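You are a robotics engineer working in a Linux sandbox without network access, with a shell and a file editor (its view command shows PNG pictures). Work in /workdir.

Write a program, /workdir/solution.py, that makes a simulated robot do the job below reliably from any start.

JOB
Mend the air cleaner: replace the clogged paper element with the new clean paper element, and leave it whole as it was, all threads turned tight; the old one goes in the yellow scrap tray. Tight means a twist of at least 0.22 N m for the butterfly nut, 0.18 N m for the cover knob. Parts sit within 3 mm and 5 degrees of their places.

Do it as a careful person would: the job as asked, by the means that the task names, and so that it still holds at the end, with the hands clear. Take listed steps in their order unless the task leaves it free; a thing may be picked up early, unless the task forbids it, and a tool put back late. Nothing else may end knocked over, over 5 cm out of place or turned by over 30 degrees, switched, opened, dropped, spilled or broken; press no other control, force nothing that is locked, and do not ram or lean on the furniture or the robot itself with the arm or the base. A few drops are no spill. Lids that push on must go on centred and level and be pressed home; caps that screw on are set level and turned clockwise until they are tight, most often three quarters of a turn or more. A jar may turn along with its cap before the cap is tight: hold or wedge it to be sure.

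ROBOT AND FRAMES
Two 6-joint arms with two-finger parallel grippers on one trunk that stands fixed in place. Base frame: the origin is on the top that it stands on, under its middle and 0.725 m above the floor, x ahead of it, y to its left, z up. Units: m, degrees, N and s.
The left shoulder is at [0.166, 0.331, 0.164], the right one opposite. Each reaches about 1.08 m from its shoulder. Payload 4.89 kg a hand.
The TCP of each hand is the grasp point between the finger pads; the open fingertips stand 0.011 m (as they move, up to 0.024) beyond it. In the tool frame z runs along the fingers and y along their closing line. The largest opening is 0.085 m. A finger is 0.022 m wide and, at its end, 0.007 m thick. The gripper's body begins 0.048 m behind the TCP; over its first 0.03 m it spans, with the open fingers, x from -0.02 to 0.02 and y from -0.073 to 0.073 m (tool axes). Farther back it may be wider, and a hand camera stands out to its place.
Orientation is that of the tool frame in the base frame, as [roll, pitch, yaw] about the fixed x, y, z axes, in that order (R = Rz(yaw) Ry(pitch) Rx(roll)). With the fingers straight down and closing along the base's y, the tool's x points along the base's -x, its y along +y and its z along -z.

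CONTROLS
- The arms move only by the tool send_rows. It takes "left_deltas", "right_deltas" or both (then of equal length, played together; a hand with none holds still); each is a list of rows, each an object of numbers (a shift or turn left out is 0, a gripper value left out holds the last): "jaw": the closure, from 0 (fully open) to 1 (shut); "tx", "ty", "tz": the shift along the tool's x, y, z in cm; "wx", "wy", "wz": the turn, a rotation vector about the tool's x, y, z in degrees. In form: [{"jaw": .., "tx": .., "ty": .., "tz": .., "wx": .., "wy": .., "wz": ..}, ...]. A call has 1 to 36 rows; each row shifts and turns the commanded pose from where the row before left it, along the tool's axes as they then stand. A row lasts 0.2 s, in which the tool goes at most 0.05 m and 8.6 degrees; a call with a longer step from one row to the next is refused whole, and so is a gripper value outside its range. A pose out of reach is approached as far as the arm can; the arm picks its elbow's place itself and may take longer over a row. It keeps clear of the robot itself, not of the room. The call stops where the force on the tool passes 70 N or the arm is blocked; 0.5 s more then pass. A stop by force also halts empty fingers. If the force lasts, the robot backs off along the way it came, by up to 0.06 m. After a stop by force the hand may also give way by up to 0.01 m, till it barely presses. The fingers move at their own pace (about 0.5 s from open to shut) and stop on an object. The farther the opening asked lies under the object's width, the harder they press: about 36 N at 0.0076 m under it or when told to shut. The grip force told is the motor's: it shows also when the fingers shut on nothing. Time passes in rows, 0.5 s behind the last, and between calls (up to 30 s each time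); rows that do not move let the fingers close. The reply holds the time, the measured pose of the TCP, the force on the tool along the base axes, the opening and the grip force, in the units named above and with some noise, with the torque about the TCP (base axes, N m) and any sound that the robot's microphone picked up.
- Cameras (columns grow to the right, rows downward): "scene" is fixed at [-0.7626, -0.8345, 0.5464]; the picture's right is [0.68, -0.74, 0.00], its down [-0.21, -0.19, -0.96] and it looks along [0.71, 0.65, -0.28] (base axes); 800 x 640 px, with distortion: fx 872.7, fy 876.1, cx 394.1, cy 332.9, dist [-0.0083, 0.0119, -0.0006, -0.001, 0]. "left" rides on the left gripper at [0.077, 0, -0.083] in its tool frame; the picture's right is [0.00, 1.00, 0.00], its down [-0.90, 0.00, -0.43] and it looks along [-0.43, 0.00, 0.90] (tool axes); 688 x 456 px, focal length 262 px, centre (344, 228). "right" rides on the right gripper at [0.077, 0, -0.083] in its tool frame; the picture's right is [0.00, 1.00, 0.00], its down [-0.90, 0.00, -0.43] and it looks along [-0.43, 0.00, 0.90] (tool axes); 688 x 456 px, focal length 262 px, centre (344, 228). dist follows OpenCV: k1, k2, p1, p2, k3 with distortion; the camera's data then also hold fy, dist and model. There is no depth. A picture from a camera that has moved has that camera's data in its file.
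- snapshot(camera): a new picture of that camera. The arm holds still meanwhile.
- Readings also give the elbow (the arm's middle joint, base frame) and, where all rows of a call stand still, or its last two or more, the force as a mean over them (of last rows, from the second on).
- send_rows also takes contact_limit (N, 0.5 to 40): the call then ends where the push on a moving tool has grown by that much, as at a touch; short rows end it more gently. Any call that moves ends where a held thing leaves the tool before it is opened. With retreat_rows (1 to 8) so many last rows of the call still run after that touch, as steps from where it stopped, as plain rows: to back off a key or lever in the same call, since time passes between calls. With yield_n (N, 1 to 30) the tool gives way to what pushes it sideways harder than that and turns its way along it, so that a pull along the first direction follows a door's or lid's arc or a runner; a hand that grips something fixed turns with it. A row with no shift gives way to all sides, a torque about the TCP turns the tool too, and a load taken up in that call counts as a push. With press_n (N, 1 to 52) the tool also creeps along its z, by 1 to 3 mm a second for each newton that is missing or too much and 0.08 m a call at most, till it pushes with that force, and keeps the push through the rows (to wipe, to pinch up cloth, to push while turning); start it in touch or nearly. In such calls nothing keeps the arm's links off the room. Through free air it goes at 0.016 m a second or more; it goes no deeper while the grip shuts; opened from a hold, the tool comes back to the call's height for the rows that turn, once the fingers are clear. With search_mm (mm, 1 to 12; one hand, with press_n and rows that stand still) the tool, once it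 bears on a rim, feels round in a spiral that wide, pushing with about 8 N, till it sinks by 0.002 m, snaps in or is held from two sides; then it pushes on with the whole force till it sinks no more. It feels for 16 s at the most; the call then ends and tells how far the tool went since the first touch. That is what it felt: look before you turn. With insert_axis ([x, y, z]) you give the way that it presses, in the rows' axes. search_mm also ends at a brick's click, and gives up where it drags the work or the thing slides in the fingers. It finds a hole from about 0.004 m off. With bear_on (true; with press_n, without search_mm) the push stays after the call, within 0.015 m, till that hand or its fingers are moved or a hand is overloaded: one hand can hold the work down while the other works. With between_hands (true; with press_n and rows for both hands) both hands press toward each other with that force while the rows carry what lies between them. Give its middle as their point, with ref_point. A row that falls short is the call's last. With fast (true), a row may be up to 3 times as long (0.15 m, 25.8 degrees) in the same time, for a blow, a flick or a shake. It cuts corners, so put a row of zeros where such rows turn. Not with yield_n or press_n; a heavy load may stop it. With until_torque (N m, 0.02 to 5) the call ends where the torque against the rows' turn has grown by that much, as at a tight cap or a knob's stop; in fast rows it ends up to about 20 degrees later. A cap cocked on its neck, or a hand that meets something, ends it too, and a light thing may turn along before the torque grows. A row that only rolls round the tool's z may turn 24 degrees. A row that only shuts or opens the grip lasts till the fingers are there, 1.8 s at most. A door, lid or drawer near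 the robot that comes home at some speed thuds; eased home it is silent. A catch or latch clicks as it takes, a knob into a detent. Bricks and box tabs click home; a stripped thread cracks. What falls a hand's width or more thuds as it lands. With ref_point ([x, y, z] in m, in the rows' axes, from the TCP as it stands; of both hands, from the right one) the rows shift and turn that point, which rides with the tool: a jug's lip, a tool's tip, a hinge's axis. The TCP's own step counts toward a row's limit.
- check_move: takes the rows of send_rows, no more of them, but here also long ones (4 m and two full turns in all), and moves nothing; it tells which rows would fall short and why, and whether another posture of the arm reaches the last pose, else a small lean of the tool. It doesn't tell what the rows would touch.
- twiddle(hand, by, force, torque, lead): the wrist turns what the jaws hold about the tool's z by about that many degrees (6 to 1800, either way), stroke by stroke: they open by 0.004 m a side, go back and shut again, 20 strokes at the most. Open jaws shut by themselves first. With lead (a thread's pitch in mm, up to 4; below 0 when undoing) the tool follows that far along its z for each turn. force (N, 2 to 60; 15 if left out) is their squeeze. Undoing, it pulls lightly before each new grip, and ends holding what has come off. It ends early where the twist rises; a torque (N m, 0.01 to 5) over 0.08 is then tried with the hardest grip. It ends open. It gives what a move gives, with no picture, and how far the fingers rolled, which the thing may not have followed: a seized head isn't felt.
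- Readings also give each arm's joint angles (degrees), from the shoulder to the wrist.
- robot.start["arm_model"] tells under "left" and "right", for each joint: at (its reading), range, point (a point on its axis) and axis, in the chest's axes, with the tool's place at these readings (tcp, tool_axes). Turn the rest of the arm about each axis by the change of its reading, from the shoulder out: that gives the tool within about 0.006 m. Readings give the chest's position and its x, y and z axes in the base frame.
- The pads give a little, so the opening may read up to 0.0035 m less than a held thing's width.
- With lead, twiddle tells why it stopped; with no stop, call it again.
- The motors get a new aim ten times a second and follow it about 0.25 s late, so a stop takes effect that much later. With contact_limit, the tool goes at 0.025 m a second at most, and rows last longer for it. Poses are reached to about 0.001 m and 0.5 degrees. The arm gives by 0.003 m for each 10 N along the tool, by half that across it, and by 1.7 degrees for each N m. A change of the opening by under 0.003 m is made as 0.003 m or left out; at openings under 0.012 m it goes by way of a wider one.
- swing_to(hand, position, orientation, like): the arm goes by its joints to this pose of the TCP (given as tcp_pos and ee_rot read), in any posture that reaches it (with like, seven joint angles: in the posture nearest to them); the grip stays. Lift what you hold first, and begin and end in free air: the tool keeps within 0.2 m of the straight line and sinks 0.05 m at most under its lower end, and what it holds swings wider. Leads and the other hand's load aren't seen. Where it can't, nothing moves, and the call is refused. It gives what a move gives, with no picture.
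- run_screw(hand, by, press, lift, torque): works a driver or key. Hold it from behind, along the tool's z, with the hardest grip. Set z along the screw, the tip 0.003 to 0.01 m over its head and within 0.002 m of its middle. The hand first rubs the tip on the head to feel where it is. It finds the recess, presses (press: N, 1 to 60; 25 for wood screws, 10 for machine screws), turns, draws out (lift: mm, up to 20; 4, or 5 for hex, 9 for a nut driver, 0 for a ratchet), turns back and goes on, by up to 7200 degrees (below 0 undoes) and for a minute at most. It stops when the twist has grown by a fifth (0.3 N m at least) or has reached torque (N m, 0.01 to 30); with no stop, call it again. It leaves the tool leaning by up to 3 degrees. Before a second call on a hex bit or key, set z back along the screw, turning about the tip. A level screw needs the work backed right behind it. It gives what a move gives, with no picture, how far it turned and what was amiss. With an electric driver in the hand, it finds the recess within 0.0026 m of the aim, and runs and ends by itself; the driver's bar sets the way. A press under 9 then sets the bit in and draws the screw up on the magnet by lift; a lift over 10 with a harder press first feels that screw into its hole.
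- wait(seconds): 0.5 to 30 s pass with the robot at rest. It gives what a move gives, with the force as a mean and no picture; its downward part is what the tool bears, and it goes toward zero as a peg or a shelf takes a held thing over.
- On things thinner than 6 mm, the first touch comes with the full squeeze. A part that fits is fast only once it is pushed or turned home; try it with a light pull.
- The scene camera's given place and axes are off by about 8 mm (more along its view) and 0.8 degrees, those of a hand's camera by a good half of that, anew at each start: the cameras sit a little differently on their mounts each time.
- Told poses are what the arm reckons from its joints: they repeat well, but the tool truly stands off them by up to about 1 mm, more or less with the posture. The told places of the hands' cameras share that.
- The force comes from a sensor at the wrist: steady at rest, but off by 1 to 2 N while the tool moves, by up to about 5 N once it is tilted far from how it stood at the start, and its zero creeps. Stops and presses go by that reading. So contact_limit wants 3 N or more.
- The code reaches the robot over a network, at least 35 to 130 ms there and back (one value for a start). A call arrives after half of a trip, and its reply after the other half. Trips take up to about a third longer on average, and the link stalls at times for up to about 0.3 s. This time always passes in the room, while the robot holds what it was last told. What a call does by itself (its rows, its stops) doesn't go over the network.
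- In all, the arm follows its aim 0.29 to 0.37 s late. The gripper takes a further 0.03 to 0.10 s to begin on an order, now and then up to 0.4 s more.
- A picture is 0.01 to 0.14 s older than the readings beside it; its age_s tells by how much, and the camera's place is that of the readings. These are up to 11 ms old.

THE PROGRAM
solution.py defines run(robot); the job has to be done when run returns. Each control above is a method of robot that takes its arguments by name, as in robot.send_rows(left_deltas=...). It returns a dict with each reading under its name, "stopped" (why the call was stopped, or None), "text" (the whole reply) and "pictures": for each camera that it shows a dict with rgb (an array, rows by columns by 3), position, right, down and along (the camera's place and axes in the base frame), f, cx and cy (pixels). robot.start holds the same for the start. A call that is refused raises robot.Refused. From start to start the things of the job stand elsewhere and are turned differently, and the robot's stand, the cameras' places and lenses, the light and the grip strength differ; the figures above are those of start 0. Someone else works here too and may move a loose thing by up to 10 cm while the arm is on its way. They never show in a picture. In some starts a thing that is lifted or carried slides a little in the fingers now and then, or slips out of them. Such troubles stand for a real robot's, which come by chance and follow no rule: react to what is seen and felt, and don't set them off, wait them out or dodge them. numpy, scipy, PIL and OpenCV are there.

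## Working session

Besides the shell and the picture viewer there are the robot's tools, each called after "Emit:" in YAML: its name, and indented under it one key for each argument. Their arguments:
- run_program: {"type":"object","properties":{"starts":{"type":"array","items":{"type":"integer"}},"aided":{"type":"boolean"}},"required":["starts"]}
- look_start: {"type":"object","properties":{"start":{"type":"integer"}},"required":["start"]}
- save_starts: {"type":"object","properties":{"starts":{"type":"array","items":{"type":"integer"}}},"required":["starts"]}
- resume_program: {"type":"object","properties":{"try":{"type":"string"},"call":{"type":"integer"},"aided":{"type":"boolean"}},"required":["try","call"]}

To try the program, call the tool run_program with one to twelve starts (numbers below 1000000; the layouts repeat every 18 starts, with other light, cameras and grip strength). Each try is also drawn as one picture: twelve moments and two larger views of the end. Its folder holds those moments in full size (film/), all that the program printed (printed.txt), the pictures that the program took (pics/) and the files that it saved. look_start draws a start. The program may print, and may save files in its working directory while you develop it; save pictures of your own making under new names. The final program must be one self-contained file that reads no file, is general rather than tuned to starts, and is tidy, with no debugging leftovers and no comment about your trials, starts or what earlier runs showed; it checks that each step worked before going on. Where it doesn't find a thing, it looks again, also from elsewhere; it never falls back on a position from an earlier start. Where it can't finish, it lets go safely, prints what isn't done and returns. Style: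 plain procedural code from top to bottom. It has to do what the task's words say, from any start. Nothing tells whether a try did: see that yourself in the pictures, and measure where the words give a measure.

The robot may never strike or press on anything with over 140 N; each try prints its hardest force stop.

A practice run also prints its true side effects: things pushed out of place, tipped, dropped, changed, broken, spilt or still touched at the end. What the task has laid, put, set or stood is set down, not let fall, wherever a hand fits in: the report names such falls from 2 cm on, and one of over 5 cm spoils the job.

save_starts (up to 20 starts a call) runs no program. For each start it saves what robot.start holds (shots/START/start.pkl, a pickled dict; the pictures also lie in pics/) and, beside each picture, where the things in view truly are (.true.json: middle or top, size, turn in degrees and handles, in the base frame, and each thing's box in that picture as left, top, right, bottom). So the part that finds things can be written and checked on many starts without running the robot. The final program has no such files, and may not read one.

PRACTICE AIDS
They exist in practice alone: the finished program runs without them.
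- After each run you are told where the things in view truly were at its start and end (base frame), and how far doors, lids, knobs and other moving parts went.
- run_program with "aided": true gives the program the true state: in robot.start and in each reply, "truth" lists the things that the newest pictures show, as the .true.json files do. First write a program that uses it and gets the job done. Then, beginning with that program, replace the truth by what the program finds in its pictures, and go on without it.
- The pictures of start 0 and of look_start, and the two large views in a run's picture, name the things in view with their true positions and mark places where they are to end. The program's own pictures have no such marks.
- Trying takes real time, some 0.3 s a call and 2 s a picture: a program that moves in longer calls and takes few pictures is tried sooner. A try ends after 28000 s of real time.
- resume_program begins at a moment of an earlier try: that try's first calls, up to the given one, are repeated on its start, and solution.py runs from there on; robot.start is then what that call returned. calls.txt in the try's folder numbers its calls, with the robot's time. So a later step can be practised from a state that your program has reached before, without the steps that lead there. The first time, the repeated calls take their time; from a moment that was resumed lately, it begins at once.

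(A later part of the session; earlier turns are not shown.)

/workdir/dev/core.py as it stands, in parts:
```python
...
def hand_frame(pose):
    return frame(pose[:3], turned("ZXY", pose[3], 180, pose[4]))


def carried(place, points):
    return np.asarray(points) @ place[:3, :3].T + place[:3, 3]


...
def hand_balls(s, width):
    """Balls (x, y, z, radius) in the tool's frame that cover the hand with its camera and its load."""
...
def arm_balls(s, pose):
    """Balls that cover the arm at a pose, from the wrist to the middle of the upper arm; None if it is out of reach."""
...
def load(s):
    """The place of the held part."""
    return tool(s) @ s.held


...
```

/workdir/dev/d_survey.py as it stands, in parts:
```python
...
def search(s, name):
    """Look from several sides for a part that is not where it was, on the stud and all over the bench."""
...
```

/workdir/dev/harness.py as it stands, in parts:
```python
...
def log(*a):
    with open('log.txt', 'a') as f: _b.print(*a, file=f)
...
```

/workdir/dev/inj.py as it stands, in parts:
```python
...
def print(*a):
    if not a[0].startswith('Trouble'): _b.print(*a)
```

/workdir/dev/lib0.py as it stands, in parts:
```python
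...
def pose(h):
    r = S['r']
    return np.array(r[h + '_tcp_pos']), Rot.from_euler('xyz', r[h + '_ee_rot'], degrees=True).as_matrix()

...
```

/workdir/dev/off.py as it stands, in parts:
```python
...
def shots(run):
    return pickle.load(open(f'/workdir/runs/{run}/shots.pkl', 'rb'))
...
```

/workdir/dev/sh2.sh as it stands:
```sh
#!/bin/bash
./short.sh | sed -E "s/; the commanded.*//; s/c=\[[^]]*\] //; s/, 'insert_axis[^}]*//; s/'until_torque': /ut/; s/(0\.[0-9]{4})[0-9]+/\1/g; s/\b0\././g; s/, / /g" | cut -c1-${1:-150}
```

```bash
cd /workdir/dev; cat d_survey.py; cat ed.py; cat seg.sh ev2.sh; cat rep.py
```

```text
# ---------------------------------------------------------------- getting to know the bench

def look_at(s, point, distance, heading, lean):
    """A picture with the point in it, from a clear pose near the asked distance and heading. A load is not tipped."""
    boxes, easy, poses = obstacles(s), easy_heading(s, point), []
    sight = np.array([0, 0, 1] if s.holding else [-0.4, 0, 0.92])
    stances = [(heading, lean), (heading, 0), (heading / 2, lean), (heading / 2, 45), (heading / 3, 55), (0, lean), (0, 35), (0, 0)]
    for farther in (0, 0.04, 0.08, 0.13, 0.2):
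        for other_heading, other_lean in dict.fromkeys(stances):
            pose = np.r_[0, 0, 0, easy + other_heading, s.pose[4] if s.holding else other_lean]
            pose[:3] = point - carried(hand_frame(pose), [0.077, 0, -0.083] + (distance + farther) * sight)
            if clearance(s, [pose], opening(s), boxes) > 0.015:
                poses.append(pose)
    travel(s, *poses)
    return look(s)


def look_round(s, point, distance, headings, lean):
    """Pictures of a point from those of the headings that the hand can get to."""
    for heading in headings:
        with suppress(Trouble):
            yield look_at(s, point, distance, heading, lean)


def survey(s):
    """From above the bench, find the leaflet, the cleaner, the new element and the tray."""
    views, points = [], np.zeros((0, 3))
    stations = [(0.30, 0.26, 0.42, 180, 15), (0.24, 0.05, 0.38, 180, 15), (0.22, -0.14, 0.34, 150, 28),
                (0.34, -0.05, 0.42, 110, 25), (0.20, 0.10, 0.42, 120, 25), (0.32, -0.22, 0.36, 180, 10)]
    for number, station in enumerate(stations):
        for pose in (np.array(station), np.add(station, [0, -0.04, 0, 0, 0])):
            if not move(s, raised(s.pose, max(0.36 - s.pose[2], 0)), pose):
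                raise Trouble("the hand was stopped on its way over the bench")
            views.append(look(s))
        points = np.vstack([points, textured_points(*views[-2:])])
        if number < 2:
            continue
        spot_leaflet(s, points)
        found = {"cover": spot_cleaner(s, views), "new element": spot_in_views(s, views, "new element")}
        if any(spot_tray(s, view) for view in views[::-1]) and all(place is not None for place in found.values()):
            s.places.update(found)
            return views
    raise Trouble("the cleaner, the new element and the scrap tray were not all found")


def second_opinions(views, name, guesses):
    """The best guesses, in the order of how well they match in their second best view, with that match."""
    places = [place for _, place in sorted(guesses, key=lambda guess: -guess[0])[:30]]
    scores = [sorted([0] + [locate(view, name, place, 5)[0] for view in views])[-2] for place in places]
    return sorted(zip(scores, places), key=lambda option: -option[0])


def agreed(views, name, guesses):
    """The guess that two views bear out, if there is one."""
    score, place = best_of(second_opinions(views, name, guesses))
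    return place if score > 0.45 else None


def spot_in_views(s, views, name):
    return agreed(views, name, [found for view in views for found in spot(s, view, name, ways_round)])


def spot_cleaner(s, views):
    seat, guesses = PARTS["cover"].seat, []
    for view in views:
        for pixels in blobs(colour_mask(view, "red") & bench_mask(s, view), 500)[:3]:
            middle = on_level(view, pixels.mean(axis=0), seat + 0.06)[0]
            guesses.append(locate(view, "cover", frame([*middle[:2], seat]), 14))
    return agreed(views, "cover", guesses)


def calibrate(s, far_views):
    """Look at the cover from several sides; solve for how the camera sits and where the stud stands."""
    top = s.places["cover"][:3, 3] + 0.1 * UP
    views = [look_at(s, top, *how) for how in ((0.2, 100, 0), (0.19, 0, 35), (0.18, 0, 0), (0.2, -100, 0))]
    names, change = ("cover", "new element"), np.zeros(10)
    sightings = []
    for view in views + far_views:
        for index, name in enumerate(names):
            score, place = locate(view, name, s.places[name], 16)
            if score > 0.4:
                place = fit([view], name, place, (0.005,) * 3, (0.5, 0.5, 0))
                points, slopes, misses = edge_misses(view, name, place, 1.5)
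                sightings.append((view, index, points, slopes, misses + (slopes * (points - carried(s.places[name] @ np.linalg.inv(place), points))).sum(axis=1)))
    if sum(index == 0 and any(view is near for near in views) for view, index, *_ in sightings) < 3:
        raise Trouble("the cover does not show well enough to measure from")
    start = dict(s.places)
    freedom = np.r_[[5 * MM] * 3, [np.radians(0.5)] * 3, [0.02] * 4]
    for reach in (3, 2, 1.5, 1.5, 1.5):
        effects = []
        for view, index, points, slopes, _ in sightings:
            effect = np.zeros((len(points), 10))
            effect[:, :3] = -slopes @ view.camera[:3, :3]
            effect[:, 3:6] = -np.cross(points - view.camera[:3, 3], slopes) @ view.camera[:3, :3]
            effect[:, 6 + 2 * index:8 + 2 * index] = slopes[:, :2]
            effects.append(effect * freedom)
        effect, misses = np.vstack(effects), np.concatenate([sighting[4] for sighting in sightings])
        change += freedom * np.linalg.solve(effect.T @ effect + np.eye(10), effect.T @ misses - change / freedom)
        s.mount = nudged(np.eye(4), change[:6], np.zeros(3))
        for view in views + far_views:
            view.camera = view.told @ s.mount
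        for index, name in enumerate(names):
            s.places[name] = frame([*change[6 + 2 * index:8 + 2 * index], 0]) @ start[name]
        sightings = [(view, index, *edge_misses(view, names[index], s.places[names[index]], reach)) for view, index, *_ in sightings]
    s.stud = s.places["cover"][:3, 3] * [1, 1, 0]
    for name, part in PARTS.items():
        s.places.setdefault(name, frame(s.stud + part.seat * UP))
    plate = np.vstack([on_level(view, np.argwhere(cv2.erode(colour_mask(view, "slate"), np.ones((3, 3))) & bench_mask(s, view))[:, ::-1], 0.004)
                       for view in views])
    middle, sides, axes = rectangle(np.vstack([plate[np.linalg.norm(plate - s.stud, axis=1) < 0.15], s.stud]))
    s.floors["base plate"] = box([*middle, 0], [*sides / 2, 0.006], axes)
    s.fixtures["base plate"] = [s.floors["base plate"], box([*middle, 0], [sides[0] / 2, 0.03, 0.05], axes)]
    s.fixtures["stud"] = drum(frame(s.stud), 0.05, 0.032) + [rod(s.stud, s.stud + (STUD_TOP - 0.004) * UP, 0.004)]
    any(spot_tray(s, view) for view in far_views[::-1])


def find(s, view, name):
    """Note the exact place of a part on the bench, which must be near its noted place."""
    score, place = locate(view, name, s.places[name], 14)
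    if score < convincing(name) * (1 if tilt_of(place) < ASKEW else 0.75):
        raise Trouble(f"the {name} is not where it should be")
    s.places[name] = place


def note_moves(s, view, but):
    """Note the new places of other tall parts that a picture shows to have been moved; gives their names."""
    moved = []
    for name, before in s.places.items():
        if name != but and is_tall(name) and not on_stud(s, before):
            score, place = best_of(spot(s, view, name, ways_round))
            shift = np.linalg.norm(place[:3, 3] - before[:3, 3]) if score > 0.65 else 0
            if 0.012 < shift < 0.13 and locate(view, name, before, 3)[0] < 0.5:
                s.places[name] = place
                moved.append(name)
    return moved


def rise(s, height):
    if s.pose[2] < height and not move(s, raised(s.pose, height - s.pose[2]), step=0.015) and s.reply["stopped"]:
        raise Trouble(f"the hand could not be raised: {s.reply['stopped']}")


def back_off(s):
    """Go straight up, as far as there is room, and set the hand upright if it can be."""
    clear = [z for z in (0.18, 0.22, 0.26) if clearance(s, [raised(s.pose, z - s.pose[2])], opening(s), obstacles(s)) > 0.015]
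    rise(s, max(clear, default=0.15))
    upright = s.pose * [1, 1, 1, 1, 0]
    if abs(s.pose[4]) > 20 and clearance(s, between(s.pose, upright, 1, 5), opening(s), obstacles(s)) > 0.01:
        move(s, upright)


def settle(views, name, guess):
    """How a part lies or leans that several views show near a guess, with how much better it matches there than beside."""
    def merit(place):
        return (supports(views, name, place) - 0.65 * convincing(name)).sum() * (1.2 if tilt_of(place) < ASKEW else 1)

    level, reaches = guess[2, 3] - resting(name, guess[:3, :3], np.zeros(3))[2, 3], (6, 4, 3, 2, 2, 1.5, 1.5)
    places = ways_to_lie(name, np.r_[middle_of(name, guess)[:2], level])
    for place in places:
        place[:3, 3] = np.median([slide_to_edges(view, name, place, 12)[:3, 3] for view in views], axis=0)
    places.sort(key=lambda place: -sum(locate(view, name, place, 3)[0] for view in views))
    lying = max((fit(views, name, place, (5 * MM,) * 3, (3, 3, 10), reaches=reaches) for place in places[:10]), key=merit)
    propped = [nudged(place, np.r_[6 * MM * UP, 0.3 * turned("Z", angle)[:, 0]], middle_of(name, place))
               for place in (lying, frame([*middle_of(name, lying)[:2], level])) for angle in range(0, 360, 60)]
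    leaning = max((fit(views, name, place, (0.01,) * 3, (15,) * 3, reaches=(9, 7) + reaches) for place in propped), key=merit)
    place = leaning if merit(leaning) > 1.2 * merit(lying) else lying
    beside = sorted(match(views, name, frame(turned("Z", angle)[:, 0] * 7 * MM) @ place) for angle in range(0, 360, 15))
    return match(views, name, place) - np.mean(beside[-6:]), place


def leads(s, name, point, views, earlier):
    """Places where new pictures of a point may show a part, the likeliest first."""
    def can_be(place):
        room = gaps(middle_of(name, place)[None] + 5 * MM * UP, boxes).min()
        return room > 0 if is_small(name) else not is_twin(s, name, place)

    boxes = obstacles(s, name, "unknown", "leaflet")
    scanned = list(filter(can_be, scan(s, views, name, point))) if views else []
    guesses = [guess for view in views for guess in spot(s, view, name) if can_be(guess[1])]
    guesses += [(1, spot_on_stud(s, view, name)[1]) for view in views]
    spotted = [place for score, place in second_opinions(earlier + views, name, guesses) if score > 0.6 * convincing(name)]
    return scanned[:1] + spotted[:1] + scanned[1:3] + spotted[1:10]


def search(s, name):
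    """Look from several sides for a part that is not where it was, on the stud and all over the bench."""
    last, views, tried = s.places[name][:3, 3] * [1, 1, 0], [], []
    finds, enough = [(0.0, frame(last))], 0.24 if is_small(name) else 0.2
    back_off(s)
    far = np.r_[BENCH.mean(axis=0) + [0.17, -0.05], 0]
    for point, lean in ((last, 10), (s.stud, 10), (s.tray[:3, 3], 10), (far, 10), (s.stud / 2, -10), (last, 50)):
        s.places[name] = best_of(finds)[1]
        around = list(look_round(s, point + height_of(name) * UP, 0.27, (0, 70, -70), lean))
        for view in around:
            note_moves(s, view, name)
        for guess in leads(s, name, point, around, views):
            middle = middle_of(name, guess)
            if best_of(finds)[0] < enough + 0.06 and all(np.linalg.norm(middle - other) > 0.7 * radius_of(name) for other in tried):
                tried.append(middle)
                s.places[name] = guess
                near = list(look_round(s, middle, 0.17 + radius_of(name), (-90, 0, 90), 0))
                score, place = settle(near if len(near) > 1 else near + around, name, guess)
                if score < enough and any(np.linalg.norm(pose[:2] - middle[:2]) < 0.025 for pose in s.tried):
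                    score = min(score, 0.15)  # a doubtful find at which a grip has failed comes last
                finds.append((0 if is_twin(s, name, place) else score, place))
        views += around
        if best_of(finds)[0] > enough:
            break
    score, s.places[name] = best_of(finds)
    if score < 0.15:
        raise Lost(f"the {name} is nowhere to be seen")
    return score


def tray_in_place(s, view):
    """Whether what shows of the tray lies where the tray was noted."""
    for pixels in blobs(colour_mask(view, "yellow") & bench_mask(s, view), 1000)[:1]:
        points = carried(np.linalg.inv(s.tray), on_level(view, pixels, 0.8 * TRAY[2]))
        return np.mean((np.abs(points[:, :2]) < TRAY[:2] / 2 + 0.008).all(axis=1)) > 0.95
    return False


def search_tray(s):
    back_off(s)
    if not any(spot_tray(s, view) for view in look_round(s, s.tray[:3, 3], 0.33, (0, 70, -70, 120), 10)):
        raise Trouble("the scrap tray is nowhere to be seen")


def sub(f, a, b):
    t = open('/workdir/dev/' + f).read()
    assert t.count(a) == 1, (f, t.count(a), a[:60])
    open('/workdir/dev/' + f, 'w').write(t.replace(a, b))
def fn(f, name, b):
    """Replace a whole top-level function."""
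    import re
    t = open('/workdir/dev/' + f).read()
    m = re.search(r'^def ' + name + r'\(.*?(?=\n\n\n|\n*\Z)', t, re.S | re.M)
    assert m, (f, name)
    new = t[:m.start()] + b.strip('\n') + t[m.end():] if b else t[:m.start()] + t[m.end():].lstrip('\n')
    open('/workdir/dev/' + f, 'w').write(new)
#!/bin/bash
# seg.sh TRY FROM TO: log lines of these calls
awk -v a=$2 -v b=$3 '{n=$1; gsub(/[^0-9]/,"",n); if (n+0>=a && n+0<=b) print}' /workdir/runs/$1/log.txt | /workdir/dev/sh2.sh 400 | sed -E 's/ Tz=[-0-9.]+//; s/ send / /; s/ age=0//' | cut -c1-${4:-135}
#!/bin/bash
# ev2.sh NNN: one line per step of a stress run
date; python3 - $1 <<'PY'
import sys, glob, re
for f in sorted(glob.glob(f'/workdir/runs/{sys.argv[1]}_*/log.txt')):
    print(f.split('/')[3]); out = []; ok = 0
    for l in open(f):
        if l.startswith(' '):
            if 'over 70' in l or ('STOP' in l and 'contact_limit' not in l and 'until_torque' not in l and 'left the tool' not in l and 'press_n' not in l): out.append('STOP@' + l.split()[0])
            continue
        m = re.match(r'\[(\d+)\] (.*)', l)
        if not m: out.append(l.strip()[:80]); continue
        n, t = m[1], m[2]
        if 'INJECTED' in t: out.append(f'inj@{n} z' + re.findall(r'[-\d.]+', t)[-1][1:4])
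        elif t.startswith('search'):
            q = re.search(r'-> ([-\d.]*).* tilt=([\d.]+) .*err=\[([^]]*)\] true tilt=(\d+)', t)
            if q: out.append(f"S{q[1][2:4]}:t{float(q[2]):.0f}/{q[4]}" + (f",e{e:.0f}" if (e := sum(float(x) ** 2 for x in q[3].split()) ** .5) > 4 else ''))
            else: q = re.search(r'-> ([-\d.]*).* tilt=([\d.]+)', t); out.append(f"S{q[1][2:4]}:t{float(q[2]):.0f}")
        elif t.startswith(('rescue', 'shove')): out.append('(' + t[:3] + ')')
        elif t.startswith(('!! OK', '!! FAILED')): 
            if 'FAILED' in t or sum('@' in o for o in out) > 3 or any('STOP' in o for o in out): print('  ', t[3:], '|', ' '.join(out)[:330])
            ok += 'OK' in t and bool(out); out = []
        elif t.startswith('!!'):
            w = re.sub(r".*\(['\"]|['\"]\)|the | is|knob|cover|nut|seal|lid|foam|(old|new) element", '', t).strip()
            w = {'no longer in fingers': 'slip', 'not where it should be': 'notthere', 'fingers met something on their way to': 'met'}.get(w, w[:40])
            if not (w == 'slip' and out and out[-1].startswith('inj')): out.append(f'{w}@{n}')
    print('   recovered', ok, ' '.join(out)[:400])
PY
"""rep.py NNN: what is unusual in the logs of a run."""
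import sys, glob, re
for f in sorted(glob.glob(f'/workdir/runs/{sys.argv[1]}_*/log.txt'), key=lambda f: int(re.search(r'start(\d+)', f)[1])):
    out = []; last = ''
    for l in open(f):
        l = re.sub(r' +', ' ', re.sub(r' cpu=.*', '', l.strip()))
        if '>>' in l: last = l
        if '!!' in l or 'MOVED' in l or 'Error' in l: out.append(l[:150])
        elif l.startswith('.'):
            m = re.search(r"""\[['"].*""", l)
            if m and 'since the first touch' not in m[0]: out.append(l.split()[0] + ' ' + m[0][:130])
        elif m := re.search(r'err=\[([^]]*)\] true tilt=(\d+).*age=0', l):
            e = [abs(float(x)) for x in m[1].split()]
            if ('check_hold' in l or 'find' in l or 'search' in l or 'sits_at' in l) and (max(e[:2]) > 2.2 or e[2] > 2.8 or int(m[2]) > 3): out.append(re.sub(r'c=\[[^]]*\] | yaw=-?\d+| age=0', '', l)[:150])
    print(f.split('/')[3], 'last:', last)
    for o in out[:int(sys.argv[2]) if len(sys.argv) > 2 else 8]: print('   ', o)
```

```bash
cd /workdir/dev; grep -n "STOP" ../runs/033_start5/log.txt | grep -v "contact_limit\|until_torque\|left the tool" | cut -c1-330 | head; grep -n "steps farther\|robot's body" ../runs/033_start5/log.txt | cut -c1-250 | head -5; ./seg.sh 033_start11 985 1012 170
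```

```text
574:    .1053 t=1918.4 jaw 0.0000  p=[0.1251, 0.2013, 0.0265] y=151.0 F=[-0.2, -0.4, -0.1] Tz=-0.02 o=0.0 g=29.3 STOP the force on the tool passed its limit at 70 N (the readings 
1183:    .2182 t=4053.2 send  p=[0.4335, -0.2937, 0.0604] y=16.0 F=[96.8, -44.8, -85.9] Tz=-0.51 o=0.0614 g=0.1 STOP the force on the tool passed its limit at 516 N (the reading ['the left forearm leant on something, up to 6 N', 'heard: crack']
1187:    .2184 t=4054.0 send  p=[0.4421, -0.2919, 0.0763] y=-2.5 F=[15.7, -22.5, -47.5] Tz=1.07 o=0.0788 g=0.1 STOP the arm was blocked (arm near the robot's body); the command ["left hand out of reach, approached as far as the arm can: row 1 (row 1: the arm would meet the robot's body; short by 0.005 m and 0.0 degrees)", 'the l
1190:    .2185 t=4056.4 send  p=[0.5912, -0.3189, 0.0812] y=103.6 F=[19.8, 0.1, 19.7] Tz=-0.19 o=0.0777 g=0.0 STOP the force on the tool passed its limit at 553 N (the reading 
1187:    .2184 t=4054.0 send  p=[0.4421, -0.2919, 0.0763] y=-2.5 F=[15.7, -22.5, -47.5] Tz=1.07 o=0.0788 g=0.1 STOP the arm was blocked (arm near the robot's body); the command ["left hand out of reach, approached as far as the arm can: row 1 (row 1:
1188:[2184] !! search old element: Trouble("the hand could not be raised: stopped in row 1 (left hand): the arm was blocked (arm near the robot's body); the commanded pose is now the measured one")
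1192:[2185] !! search old element: Refused('row 1 steps farther than a row can; nothing moved')
1193:[2185] !! search old element: Refused('row 1 steps farther than a row can; nothing moved')
 .985 p=[.1502 -.2201 .2252] y=110.1 F=[-1.4 .2 .9] o=.0518 g=.0 
[986] >> throw_out old element
 .987 jaw .0570 p=[.1502 -.22 .2253] y=110.1 F=[-1.2 .1 1.0] o=.0569 g=.0 
 .989 p=[.1861 .1647 .1056] y=-124.7 F=[-.4 -.5 -.3] o=.0569 g=.0 
 .990 jaw .0710 p=[.1861 .1647 .1056] y=-124.7 F=[-.2 -.5 -.4] o=.0709 g=.0 
[991] find old element -> tilt=179.4 yaw=3 err=[-1.7 -.6 -.4] true tilt=180 yaw=-35.0
 .992 p=[.1862 .1631 .1058] y=-121.7 F=[.0 .2 -.1] o=.0709 g=.0 
 .993 {cl6} p=[.1863 .1637 .046] y=-121.8 F=[-.3 -.4 -.4] o=.0709 g=.0 
 .994 jaw .0520 p=[.1861 .163 .0477] y=-121.7 F=[-.2 -1.3 3.2] o=.0623 g=35.7 ['heard: crack']
 .995 {cl20} p=[.1864 .1638 .0744] y=-121.8 F=[-.1 -.4 -.7] o=.0619 g=33.9 
[996] check_hold old element -> .4886 tilt=179.4 yaw=3 err=[-1.5 -1.8 -.7] true tilt=180 yaw=-35.0 held=[-6.2 .7 -.5]
 .998 p=[.3776 -.1505 .1407] y=55.5 F=[-.5 -.6 -.4] o=.0619 g=34.1 
 .999 p=[.406 -.1978 .068] y=51.7 F=[-.4 -1.0 -.1] o=.0619 g=33.9 
[1000] check_hold old element -> .5073 tilt=80.4 yaw=135 err=[-.1 -.5 -9.4] true tilt=80 yaw=142.0 held=[-16.7 .3 3.8]
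 .1001 p=[.4068 -.1972 .0792] y=51.7 F=[-.3 -1.4 -.8] o=.0619 g=33.8 
 .1002 {cl5} p=[.407 -.1973 .0509] y=51.7 F=[-.6 -1.2 -.3] o=.0619 g=33.7 
 .1003 jaw .0850 p=[.407 -.1973 .0509] y=51.7 F=[-.6 -1.6 .4] o=.085 g=.0 
 .1004 p=[.4067 -.1972 .1107] y=51.7 F=[-.3 -1.0 -.5] o=.085 g=.0 
[1005] !! find old element: Trouble('the old element is not where it should be')
 .1006 p=[.4062 -.1974 .2607] y=51.6 F=[-.1 -1.0 -.1] o=.085 g=.1 
 .1007 p=[.4066 -.1973 .2607] y=52.0 F=[-1.2 -.1 .1] o=.085 g=.2 
 .1009 p=[.4196 -.1786 .2205] y=132.0 F=[-1.3 .1 .1] o=.085 g=.1 
 .1012 p=[.4186 -.1805 .2206] y=-158.1 F=[-1.8 .0 1.1] o=.085 g=.0 
```

```bash
cd /workdir/dev; python3 - <<'E'
import glob,re
for f in sorted(glob.glob('/workdir/runs/03[0-3]_*/log.txt')):
    part=None; out=[]
    for l in open(f):
        if '>>' in l: part=l.split('>>')[1].strip()
        m=re.search(r'jaw ([\d.]+) .* o=([\d.]+) g=([\d.]+)(.*)',l)
        if m and part and 'element' in part and float(m[3])>3: out.append(f"{m[1][2:]}/{m[2][2:]}/{m[3]}"+('CRACK' if 'crack' in l else ''))
    print(f.split('/')[3],' '.join(out)[:200])
E
grep -l crack ../runs/*/log.txt
```

```text
030_start13 0520/0569/19.7 0520/0566/20.6 0520/0562/18.3 0520/0569/19.4
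030_start2 0520/0564/14.0 0520/0568/15.7 0520/0559/14.7 0520/0564/14.4 0520/0568/14.1
031_start36 0520/056/12.7 0520/056/13.8
031_start37 0520/0564/18.5 0520/0559/18.4
031_start38 0520/0568/11.2 0520/0564/12.0
031_start39 0520/0568/18.4 0520/0561/15.6
031_start40 0520/057/13.2 0520/0563/10.5
031_start41 0520/0557/18.1 0520/0564/23.0
031_start43 0520/0568/15.0 0520/0564/14.5
031_start44 0520/0563/16.8 0520/0568/15.0
031_start46 0520/0563/18.3 0520/057/18.4
031_start49 0520/0568/18.2 0520/0568/15.3
031_start50 0520/0568/16.2 0520/056/12.0
031_start52 0520/0568/14.2 0520/056/10.9
032_start0 0520/0568/16.5 0520/0564/17.0 0520/0588/21.1
032_start1 0520/0571/11.9 0520/0561/9.6 0520/0568/12.9
032_start10 0520/0564/19.7 0520/0559/16.9 0520/0559/18.8 0520/0568/19.5
032_start14 0520/0567/15.7 0520/0559/14.6 0520/0559/13.7 0520/0559/15.8 0520/0567/16.0 0520/0567/16.0 0520/0564/17.2
032_start16 0520/0563/17.5 0520/056/15.8 0520/0563/17.4 0520/056/16.2
032_start4 0520/0569/17.1 0520/0566/15.1 0520/0562/17.2 0520/0566/17.2 0520/0569/17.8
032_start6 0520/0564/17.5 0520/0564/17.1 0520/0564/14.4 0520/0564/14.1
032_start7 0520/0567/14.9 0520/0559/12.7 0520/0564/12.0
033_start11 0520/0569/15.1 0520/0623/35.7CRACK 0520/0562/12.1 0520/0533/3.9 0520/0569/15.4 0520/0569/14.8
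033_start12 0520/0564/19.6 0000/0/24.7 0520/0564/18.3 0520/0561/17.7 0520/0564/19.1 0520/0564/18.7
033_start15 0520/0573/13.5 0520/057/12.7 0520/057/13.8 0520/057/11.6
033_start17 0520/0568/13.2 0520/0568/16.6 0520/0568/16.5
033_start3 0520/0568/20.5 0520/056/17.4 0520/056/19.4 0520/0564/19.9
033_start5 0520/0562/20.7 0520/057/17.8 0520/0559/16.9
033_start7 0520/0567/14.9 0520/0591/20.1 0520/0559/11.5 0520/0559/12.2
033_start8 0520/0563/15.7 0520/0563/16.5 0520/0568/16.3 0520/056/13.3
../runs/033_start11/log.txt
../runs/033_start5/log.txt
```

```bash
cd /workdir/dev; ./seg.sh 033_start5 2176 2186 260; python3 - <<'E'
import pickle,glob,numpy as np
sh=pickle.load(open('/workdir/runs/033_start5/shots.pkl','rb'))
for x in sh:
    if 2170<x['n']<2190: print(x['n'],x['reply']['left_joint angles'],x['reply']['left_ee_rot'],x['state']['pose'].round(3))
A=[]
for f in sorted(glob.glob('/workdir/runs/03[1-3]_*/shots.pkl')):
    for x in pickle.load(open(f,'rb')): A.append(x['reply']['left_joint angles'])
A=np.array(A); np.save('/tmp/J.npy',A); np.set_printoptions(precision=1,suppress=True)
print(np.percentile(A,[0,0.2,1,50,99,99.8,100],axis=0))
E
sed -n 2181,2184p ../runs/033_start5/calls.txt | cut -c1-400
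```

```text
 .2177 p=[.4128 -.2811 .0766] y=7.1 F=[.7 2.2 -2.0] o=.0559 g=16.6 
[2178] check_hold old element -> .7787 tilt=.3 yaw=97 err=[-.3 -.3 .5] true tilt=1 yaw=85.0 held=[-40.7 . 28.4]
 .2179 p=[.4128 -.281 .0765] y=7.2 F=[.6 2.2 -2.0] o=.0559 g=16.5 
 .2180 {cl5} p=[.413 -.2806 .0499] y=7.3 F=[1.2 2.2 -.7] o=.0559 g=16.7 STOP touch
 .2181 jaw .0809 p=[.4131 -.2806 .0497] y=7.3 F=[2.3 -.3 -.8] o=.081 g=.1 
[2182] MOVED yellow scrap tray [.235 -.168 .015] yaw -93.0 (call 2181) -> [.236 -.165 .015] yaw -93.0 tilt 0
 .2182 p=[.4335 -.2937 .0604] y=16.0 F=[96.8 -44.8 -85.9] o=.0614 g=.1 STOP the force on the tool passed its limit at 516 N (the reading ['the left forearm leant on something up to 6 N' 'heard: crack']
[2183] MOVED yellow scrap tray [.236 -.165 .015] yaw -93.0 (call 2182) -> [.237 -.16 .015] yaw -92.0 tilt 0
[2183] !! find old element: Trouble('the old element is not where it should be')
[2184] MOVED yellow scrap tray [.237 -.16 .015] yaw -92.0 (call 2183) -> [.241 -.154 .015] yaw -91.0 tilt 0
 .2184 p=[.4421 -.2919 .0763] y=-2.5 F=[15.7 -22.5 -47.5] o=.0788 g=.1 STOP the arm was blocked (arm near the robot's body); the command ["left hand out of reach approached as far as the arm can: row 1 (row 1: the arm would meet the robot's body; short by .005
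[2184] !! search old element: Trouble("the hand could not be raised: stopped in row 1 (left hand): the arm was blocked (arm near the robot's body)
[2185] MOVED cleaner cover [.419 -.14 .055] yaw -14.0 (call 2184) -> [.458 -.107 .055] yaw 19.0 tilt 0
 .2185 p=[.5912 -.3189 .0812] y=103.6 F=[19.8 .1 19.7] o=.0777 g=.0 STOP the force on the tool passed its limit at 553 N (the reading 
[2185] !! search old element: Trouble('the hand could not be raised: stopped in row 1 (left hand): the force on the tool passed its limit at 553 N (the readings are from after the stop)
[2185] !! search old element: Refused('row 1 steps farther than a row can; nothing moved')
[2185] !! search old element: Refused('row 1 steps farther than a row can; nothing moved')
[2185] !! FAILED old element
2175 [75.4, 40.8, 0.0, 92.2, 158.4, 114.9, 41.4] [179.9, 35.0, 151.6] [ 2.18000e-01 -3.13000e-01  6.40000e-02  1.51468e+02 -3.50000e+01]
2178 [68.8, 55.2, 0.0, 77.2, 158.2, 150.0, -119.2] [-180.0, -63.3, 7.1] [ 0.413 -0.281  0.077  7.029 63.067]
2183 [68.9, 63.3, 0.0, 68.3, 157.3, 159.2, -115.9] [175.9, -71.3, 16.0] [ 4.3400e-01 -2.9400e-01  6.0000e-02  1.2116e+01  7.1345e+01]
[[-129.4  -47.1    0.    26.5   45.2   26.1 -153.5]
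 [ -76.5  -45.     0.    37.    51.9   57.1 -141.7]
 [ -13.   -40.4    0.    49.5   57.2   65.6 -113.2]
 [  57.6   -5.4    0.   122.3  107.7   90.     0.1]
 [  89.4   51.6    0.   152.4  138.5  123.1  100.5]
 [  96.5   60.6    0.   154.9  155.3  144.2  133.4]
 [ 100.5   68.9    0.   156.6  174.   159.2  152.3]]
2181 4050.0 s send_rows
2182 4053.2 s send_rows
2183 4053.3 s snapshot
2184 4054.0 s send_rows
```

```bash
cd /workdir/dev; cat > t14.py <<'E'
import pickle,glob,numpy as np
from core import *
R=[]
for f in sorted(glob.glob('/workdir/runs/03[1-3]_*/shots.pkl')):
    for x in pickle.load(open(f,'rb')):
        st=x['state']
        if not st: continue
        s=SimpleNamespace(**st); s.holding=None
        a=arm_balls(s,s.pose)
        if a is None: continue
        h=hand_balls(s,x['reply']['left_opening']); h=h[h[:,2]>-0.15]
        p=carried(hand_frame(s.pose),h[:,:3]); fa=a[4:]
        g=(np.linalg.norm(p[:,None]-fa[:,:3],axis=2)-h[:,3:]-fa[:,3])
        R.append((g[:,:10].min(),g[:,10:].min(),f.split('/')[3],x['n'],x['reply']['left_joint angles'][4:],s.pose.round(2)))
R.sort(key=lambda r:r[0])
for r in R[:14]: print(round(r[0],3),*r[2:])
print(np.percentile([r[0] for r in R],[0.5,1,2,5,50]))
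R.sort(key=lambda r:r[1])
for r in R[:4]: print(round(r[1],3),*r[2:])
E
python3 t14.py
```

```text
-0.032 033_start17 1301 [59.8, 145.5, -42.7] [ 0.38 -0.2   0.18 46.   65.1 ]
-0.032 033_start17 1296 [64.2, 145.5, -42.7] [ 0.38 -0.2   0.15 46.05 65.  ]
-0.031 032_start14 970 [58.1, 145.0, -41.6] [ 0.4  -0.26  0.09 46.73 65.  ]
-0.031 032_start14 975 [54.8, 145.0, -41.6] [ 0.4  -0.26  0.12 47.22 65.1 ]
-0.031 033_start12 1316 [58.9, 144.7, -41.6] [ 0.42 -0.17  0.18 52.   65.  ]
-0.031 033_start12 1311 [62.1, 144.9, -41.1] [ 0.42 -0.17  0.15 52.   65.  ]
-0.031 032_start0 1330 [59.1, 144.2, -40.8] [ 4.100e-01 -2.500e-01  6.000e-02  4.889e+01  6.500e+01]
-0.03 033_start11 1042 [67.3, 144.5, -40.5] [ 0.42 -0.18  0.09 52.   65.  ]
-0.03 033_start11 1047 [64.5, 144.4, -40.6] [ 0.42 -0.18  0.12 52.   65.  ]
-0.03 032_start4 1355 [61.3, 144.5, -40.7] [ 3.900e-01 -2.500e-01  6.000e-02  4.765e+01  6.500e+01]
-0.03 032_start4 1360 [58.2, 144.5, -40.7] [ 0.39 -0.25  0.09 47.65 65.  ]
-0.03 033_start5 825 [65.8, 144.3, -40.6] [ 0.43 -0.13  0.15 54.36 65.  ]
-0.03 033_start5 830 [62.4, 144.3, -40.6] [ 0.43 -0.13  0.18 54.36 65.  ]
-0.03 032_start0 949 [61.9, 144.0, -39.7] [ 4.50e-01 -2.10e-01  4.00e-02  5.33e+01  6.50e+01]
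[-0.02188007  0.02962949  0.050711    0.06312353  0.11181879]
0.126 033_start3 1518 [71.6, 99.9, -7.1] [8.0000e-02 2.9000e-01 1.3000e-01 1.2808e+02 5.5000e+01]
0.127 033_start11 1702 [74.7, 82.3, 7.7] [2.4000e-01 5.0000e-01 1.3000e-01 2.7395e+02 4.5000e+01]
0.128 033_start11 1424 [74.9, 89.9, 0.1] [1.80e-01 5.40e-01 1.30e-01 2.76e+02 4.50e+01]
0.129 032_start16 1238 [49.8, 98.5, -12.8] [1.5000e-01 3.4000e-01 2.8000e-01 1.7796e+02 3.5000e+01]
```

```bash
cd /workdir/dev; cat >> t14.py <<'E'
print()
for r in R:
    if r[4][0]>140 and (r[4][1]>115 or r[0]<0.04): print(round(r[0],3),*r[2:])
print([ (round(r[0],3),r[4]) for r in R if 128<r[4][1]<138][:30])
E
python3 t14.py | tail -n +20 | cut -c1-900
```

```text
0.04 033_start3 285 [161.3, 134.1, -105.3] [2.500e-01 3.000e-02 8.000e-02 1.068e+01 4.500e+01]
0.04 033_start3 280 [155.1, 134.1, -105.4] [2.500e-01 3.000e-02 1.100e-01 1.093e+01 4.500e+01]
0.06 033_start3 252 [150.1, 123.3, 70.5] [ 2.5000e-01  3.0000e-02  1.1000e-01  1.9019e+02 -3.5000e+01]
-0.007 033_start5 2183 [157.3, 159.2, -115.9] [ 4.300e-01 -2.900e-01  6.000e-02  1.212e+01  7.134e+01]
0.006 033_start5 2178 [158.2, 150.0, -119.2] [ 0.41 -0.28  0.08  7.03 63.07]
0.06 032_start4 1310 [148.3, 123.7, -107.6] [ 0.28 -0.04  0.1  10.79 34.9 ]
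0.06 032_start4 1297 [147.9, 123.7, -107.5] [ 0.28 -0.04  0.1  10.68 35.  ]
0.06 032_start4 1305 [153.3, 123.7, -107.6] [ 0.28 -0.04  0.07 10.79 34.9 ]
0.06 032_start4 1302 [153.3, 123.7, -107.4] [ 0.28 -0.04  0.07 10.68 35.  ]
0.06 033_start12 879 [140.7, 122.7, -113.4] [ 0.28 -0.28  0.07 -2.03 35.2 ]
[(np.float64(0.014), [69.9, 128.1, -21.5]), (np.float64(0.04), [161.3, 134.1, -105.3]), (np.float64(0.04), [155.1, 134.1, -105.4])]
```

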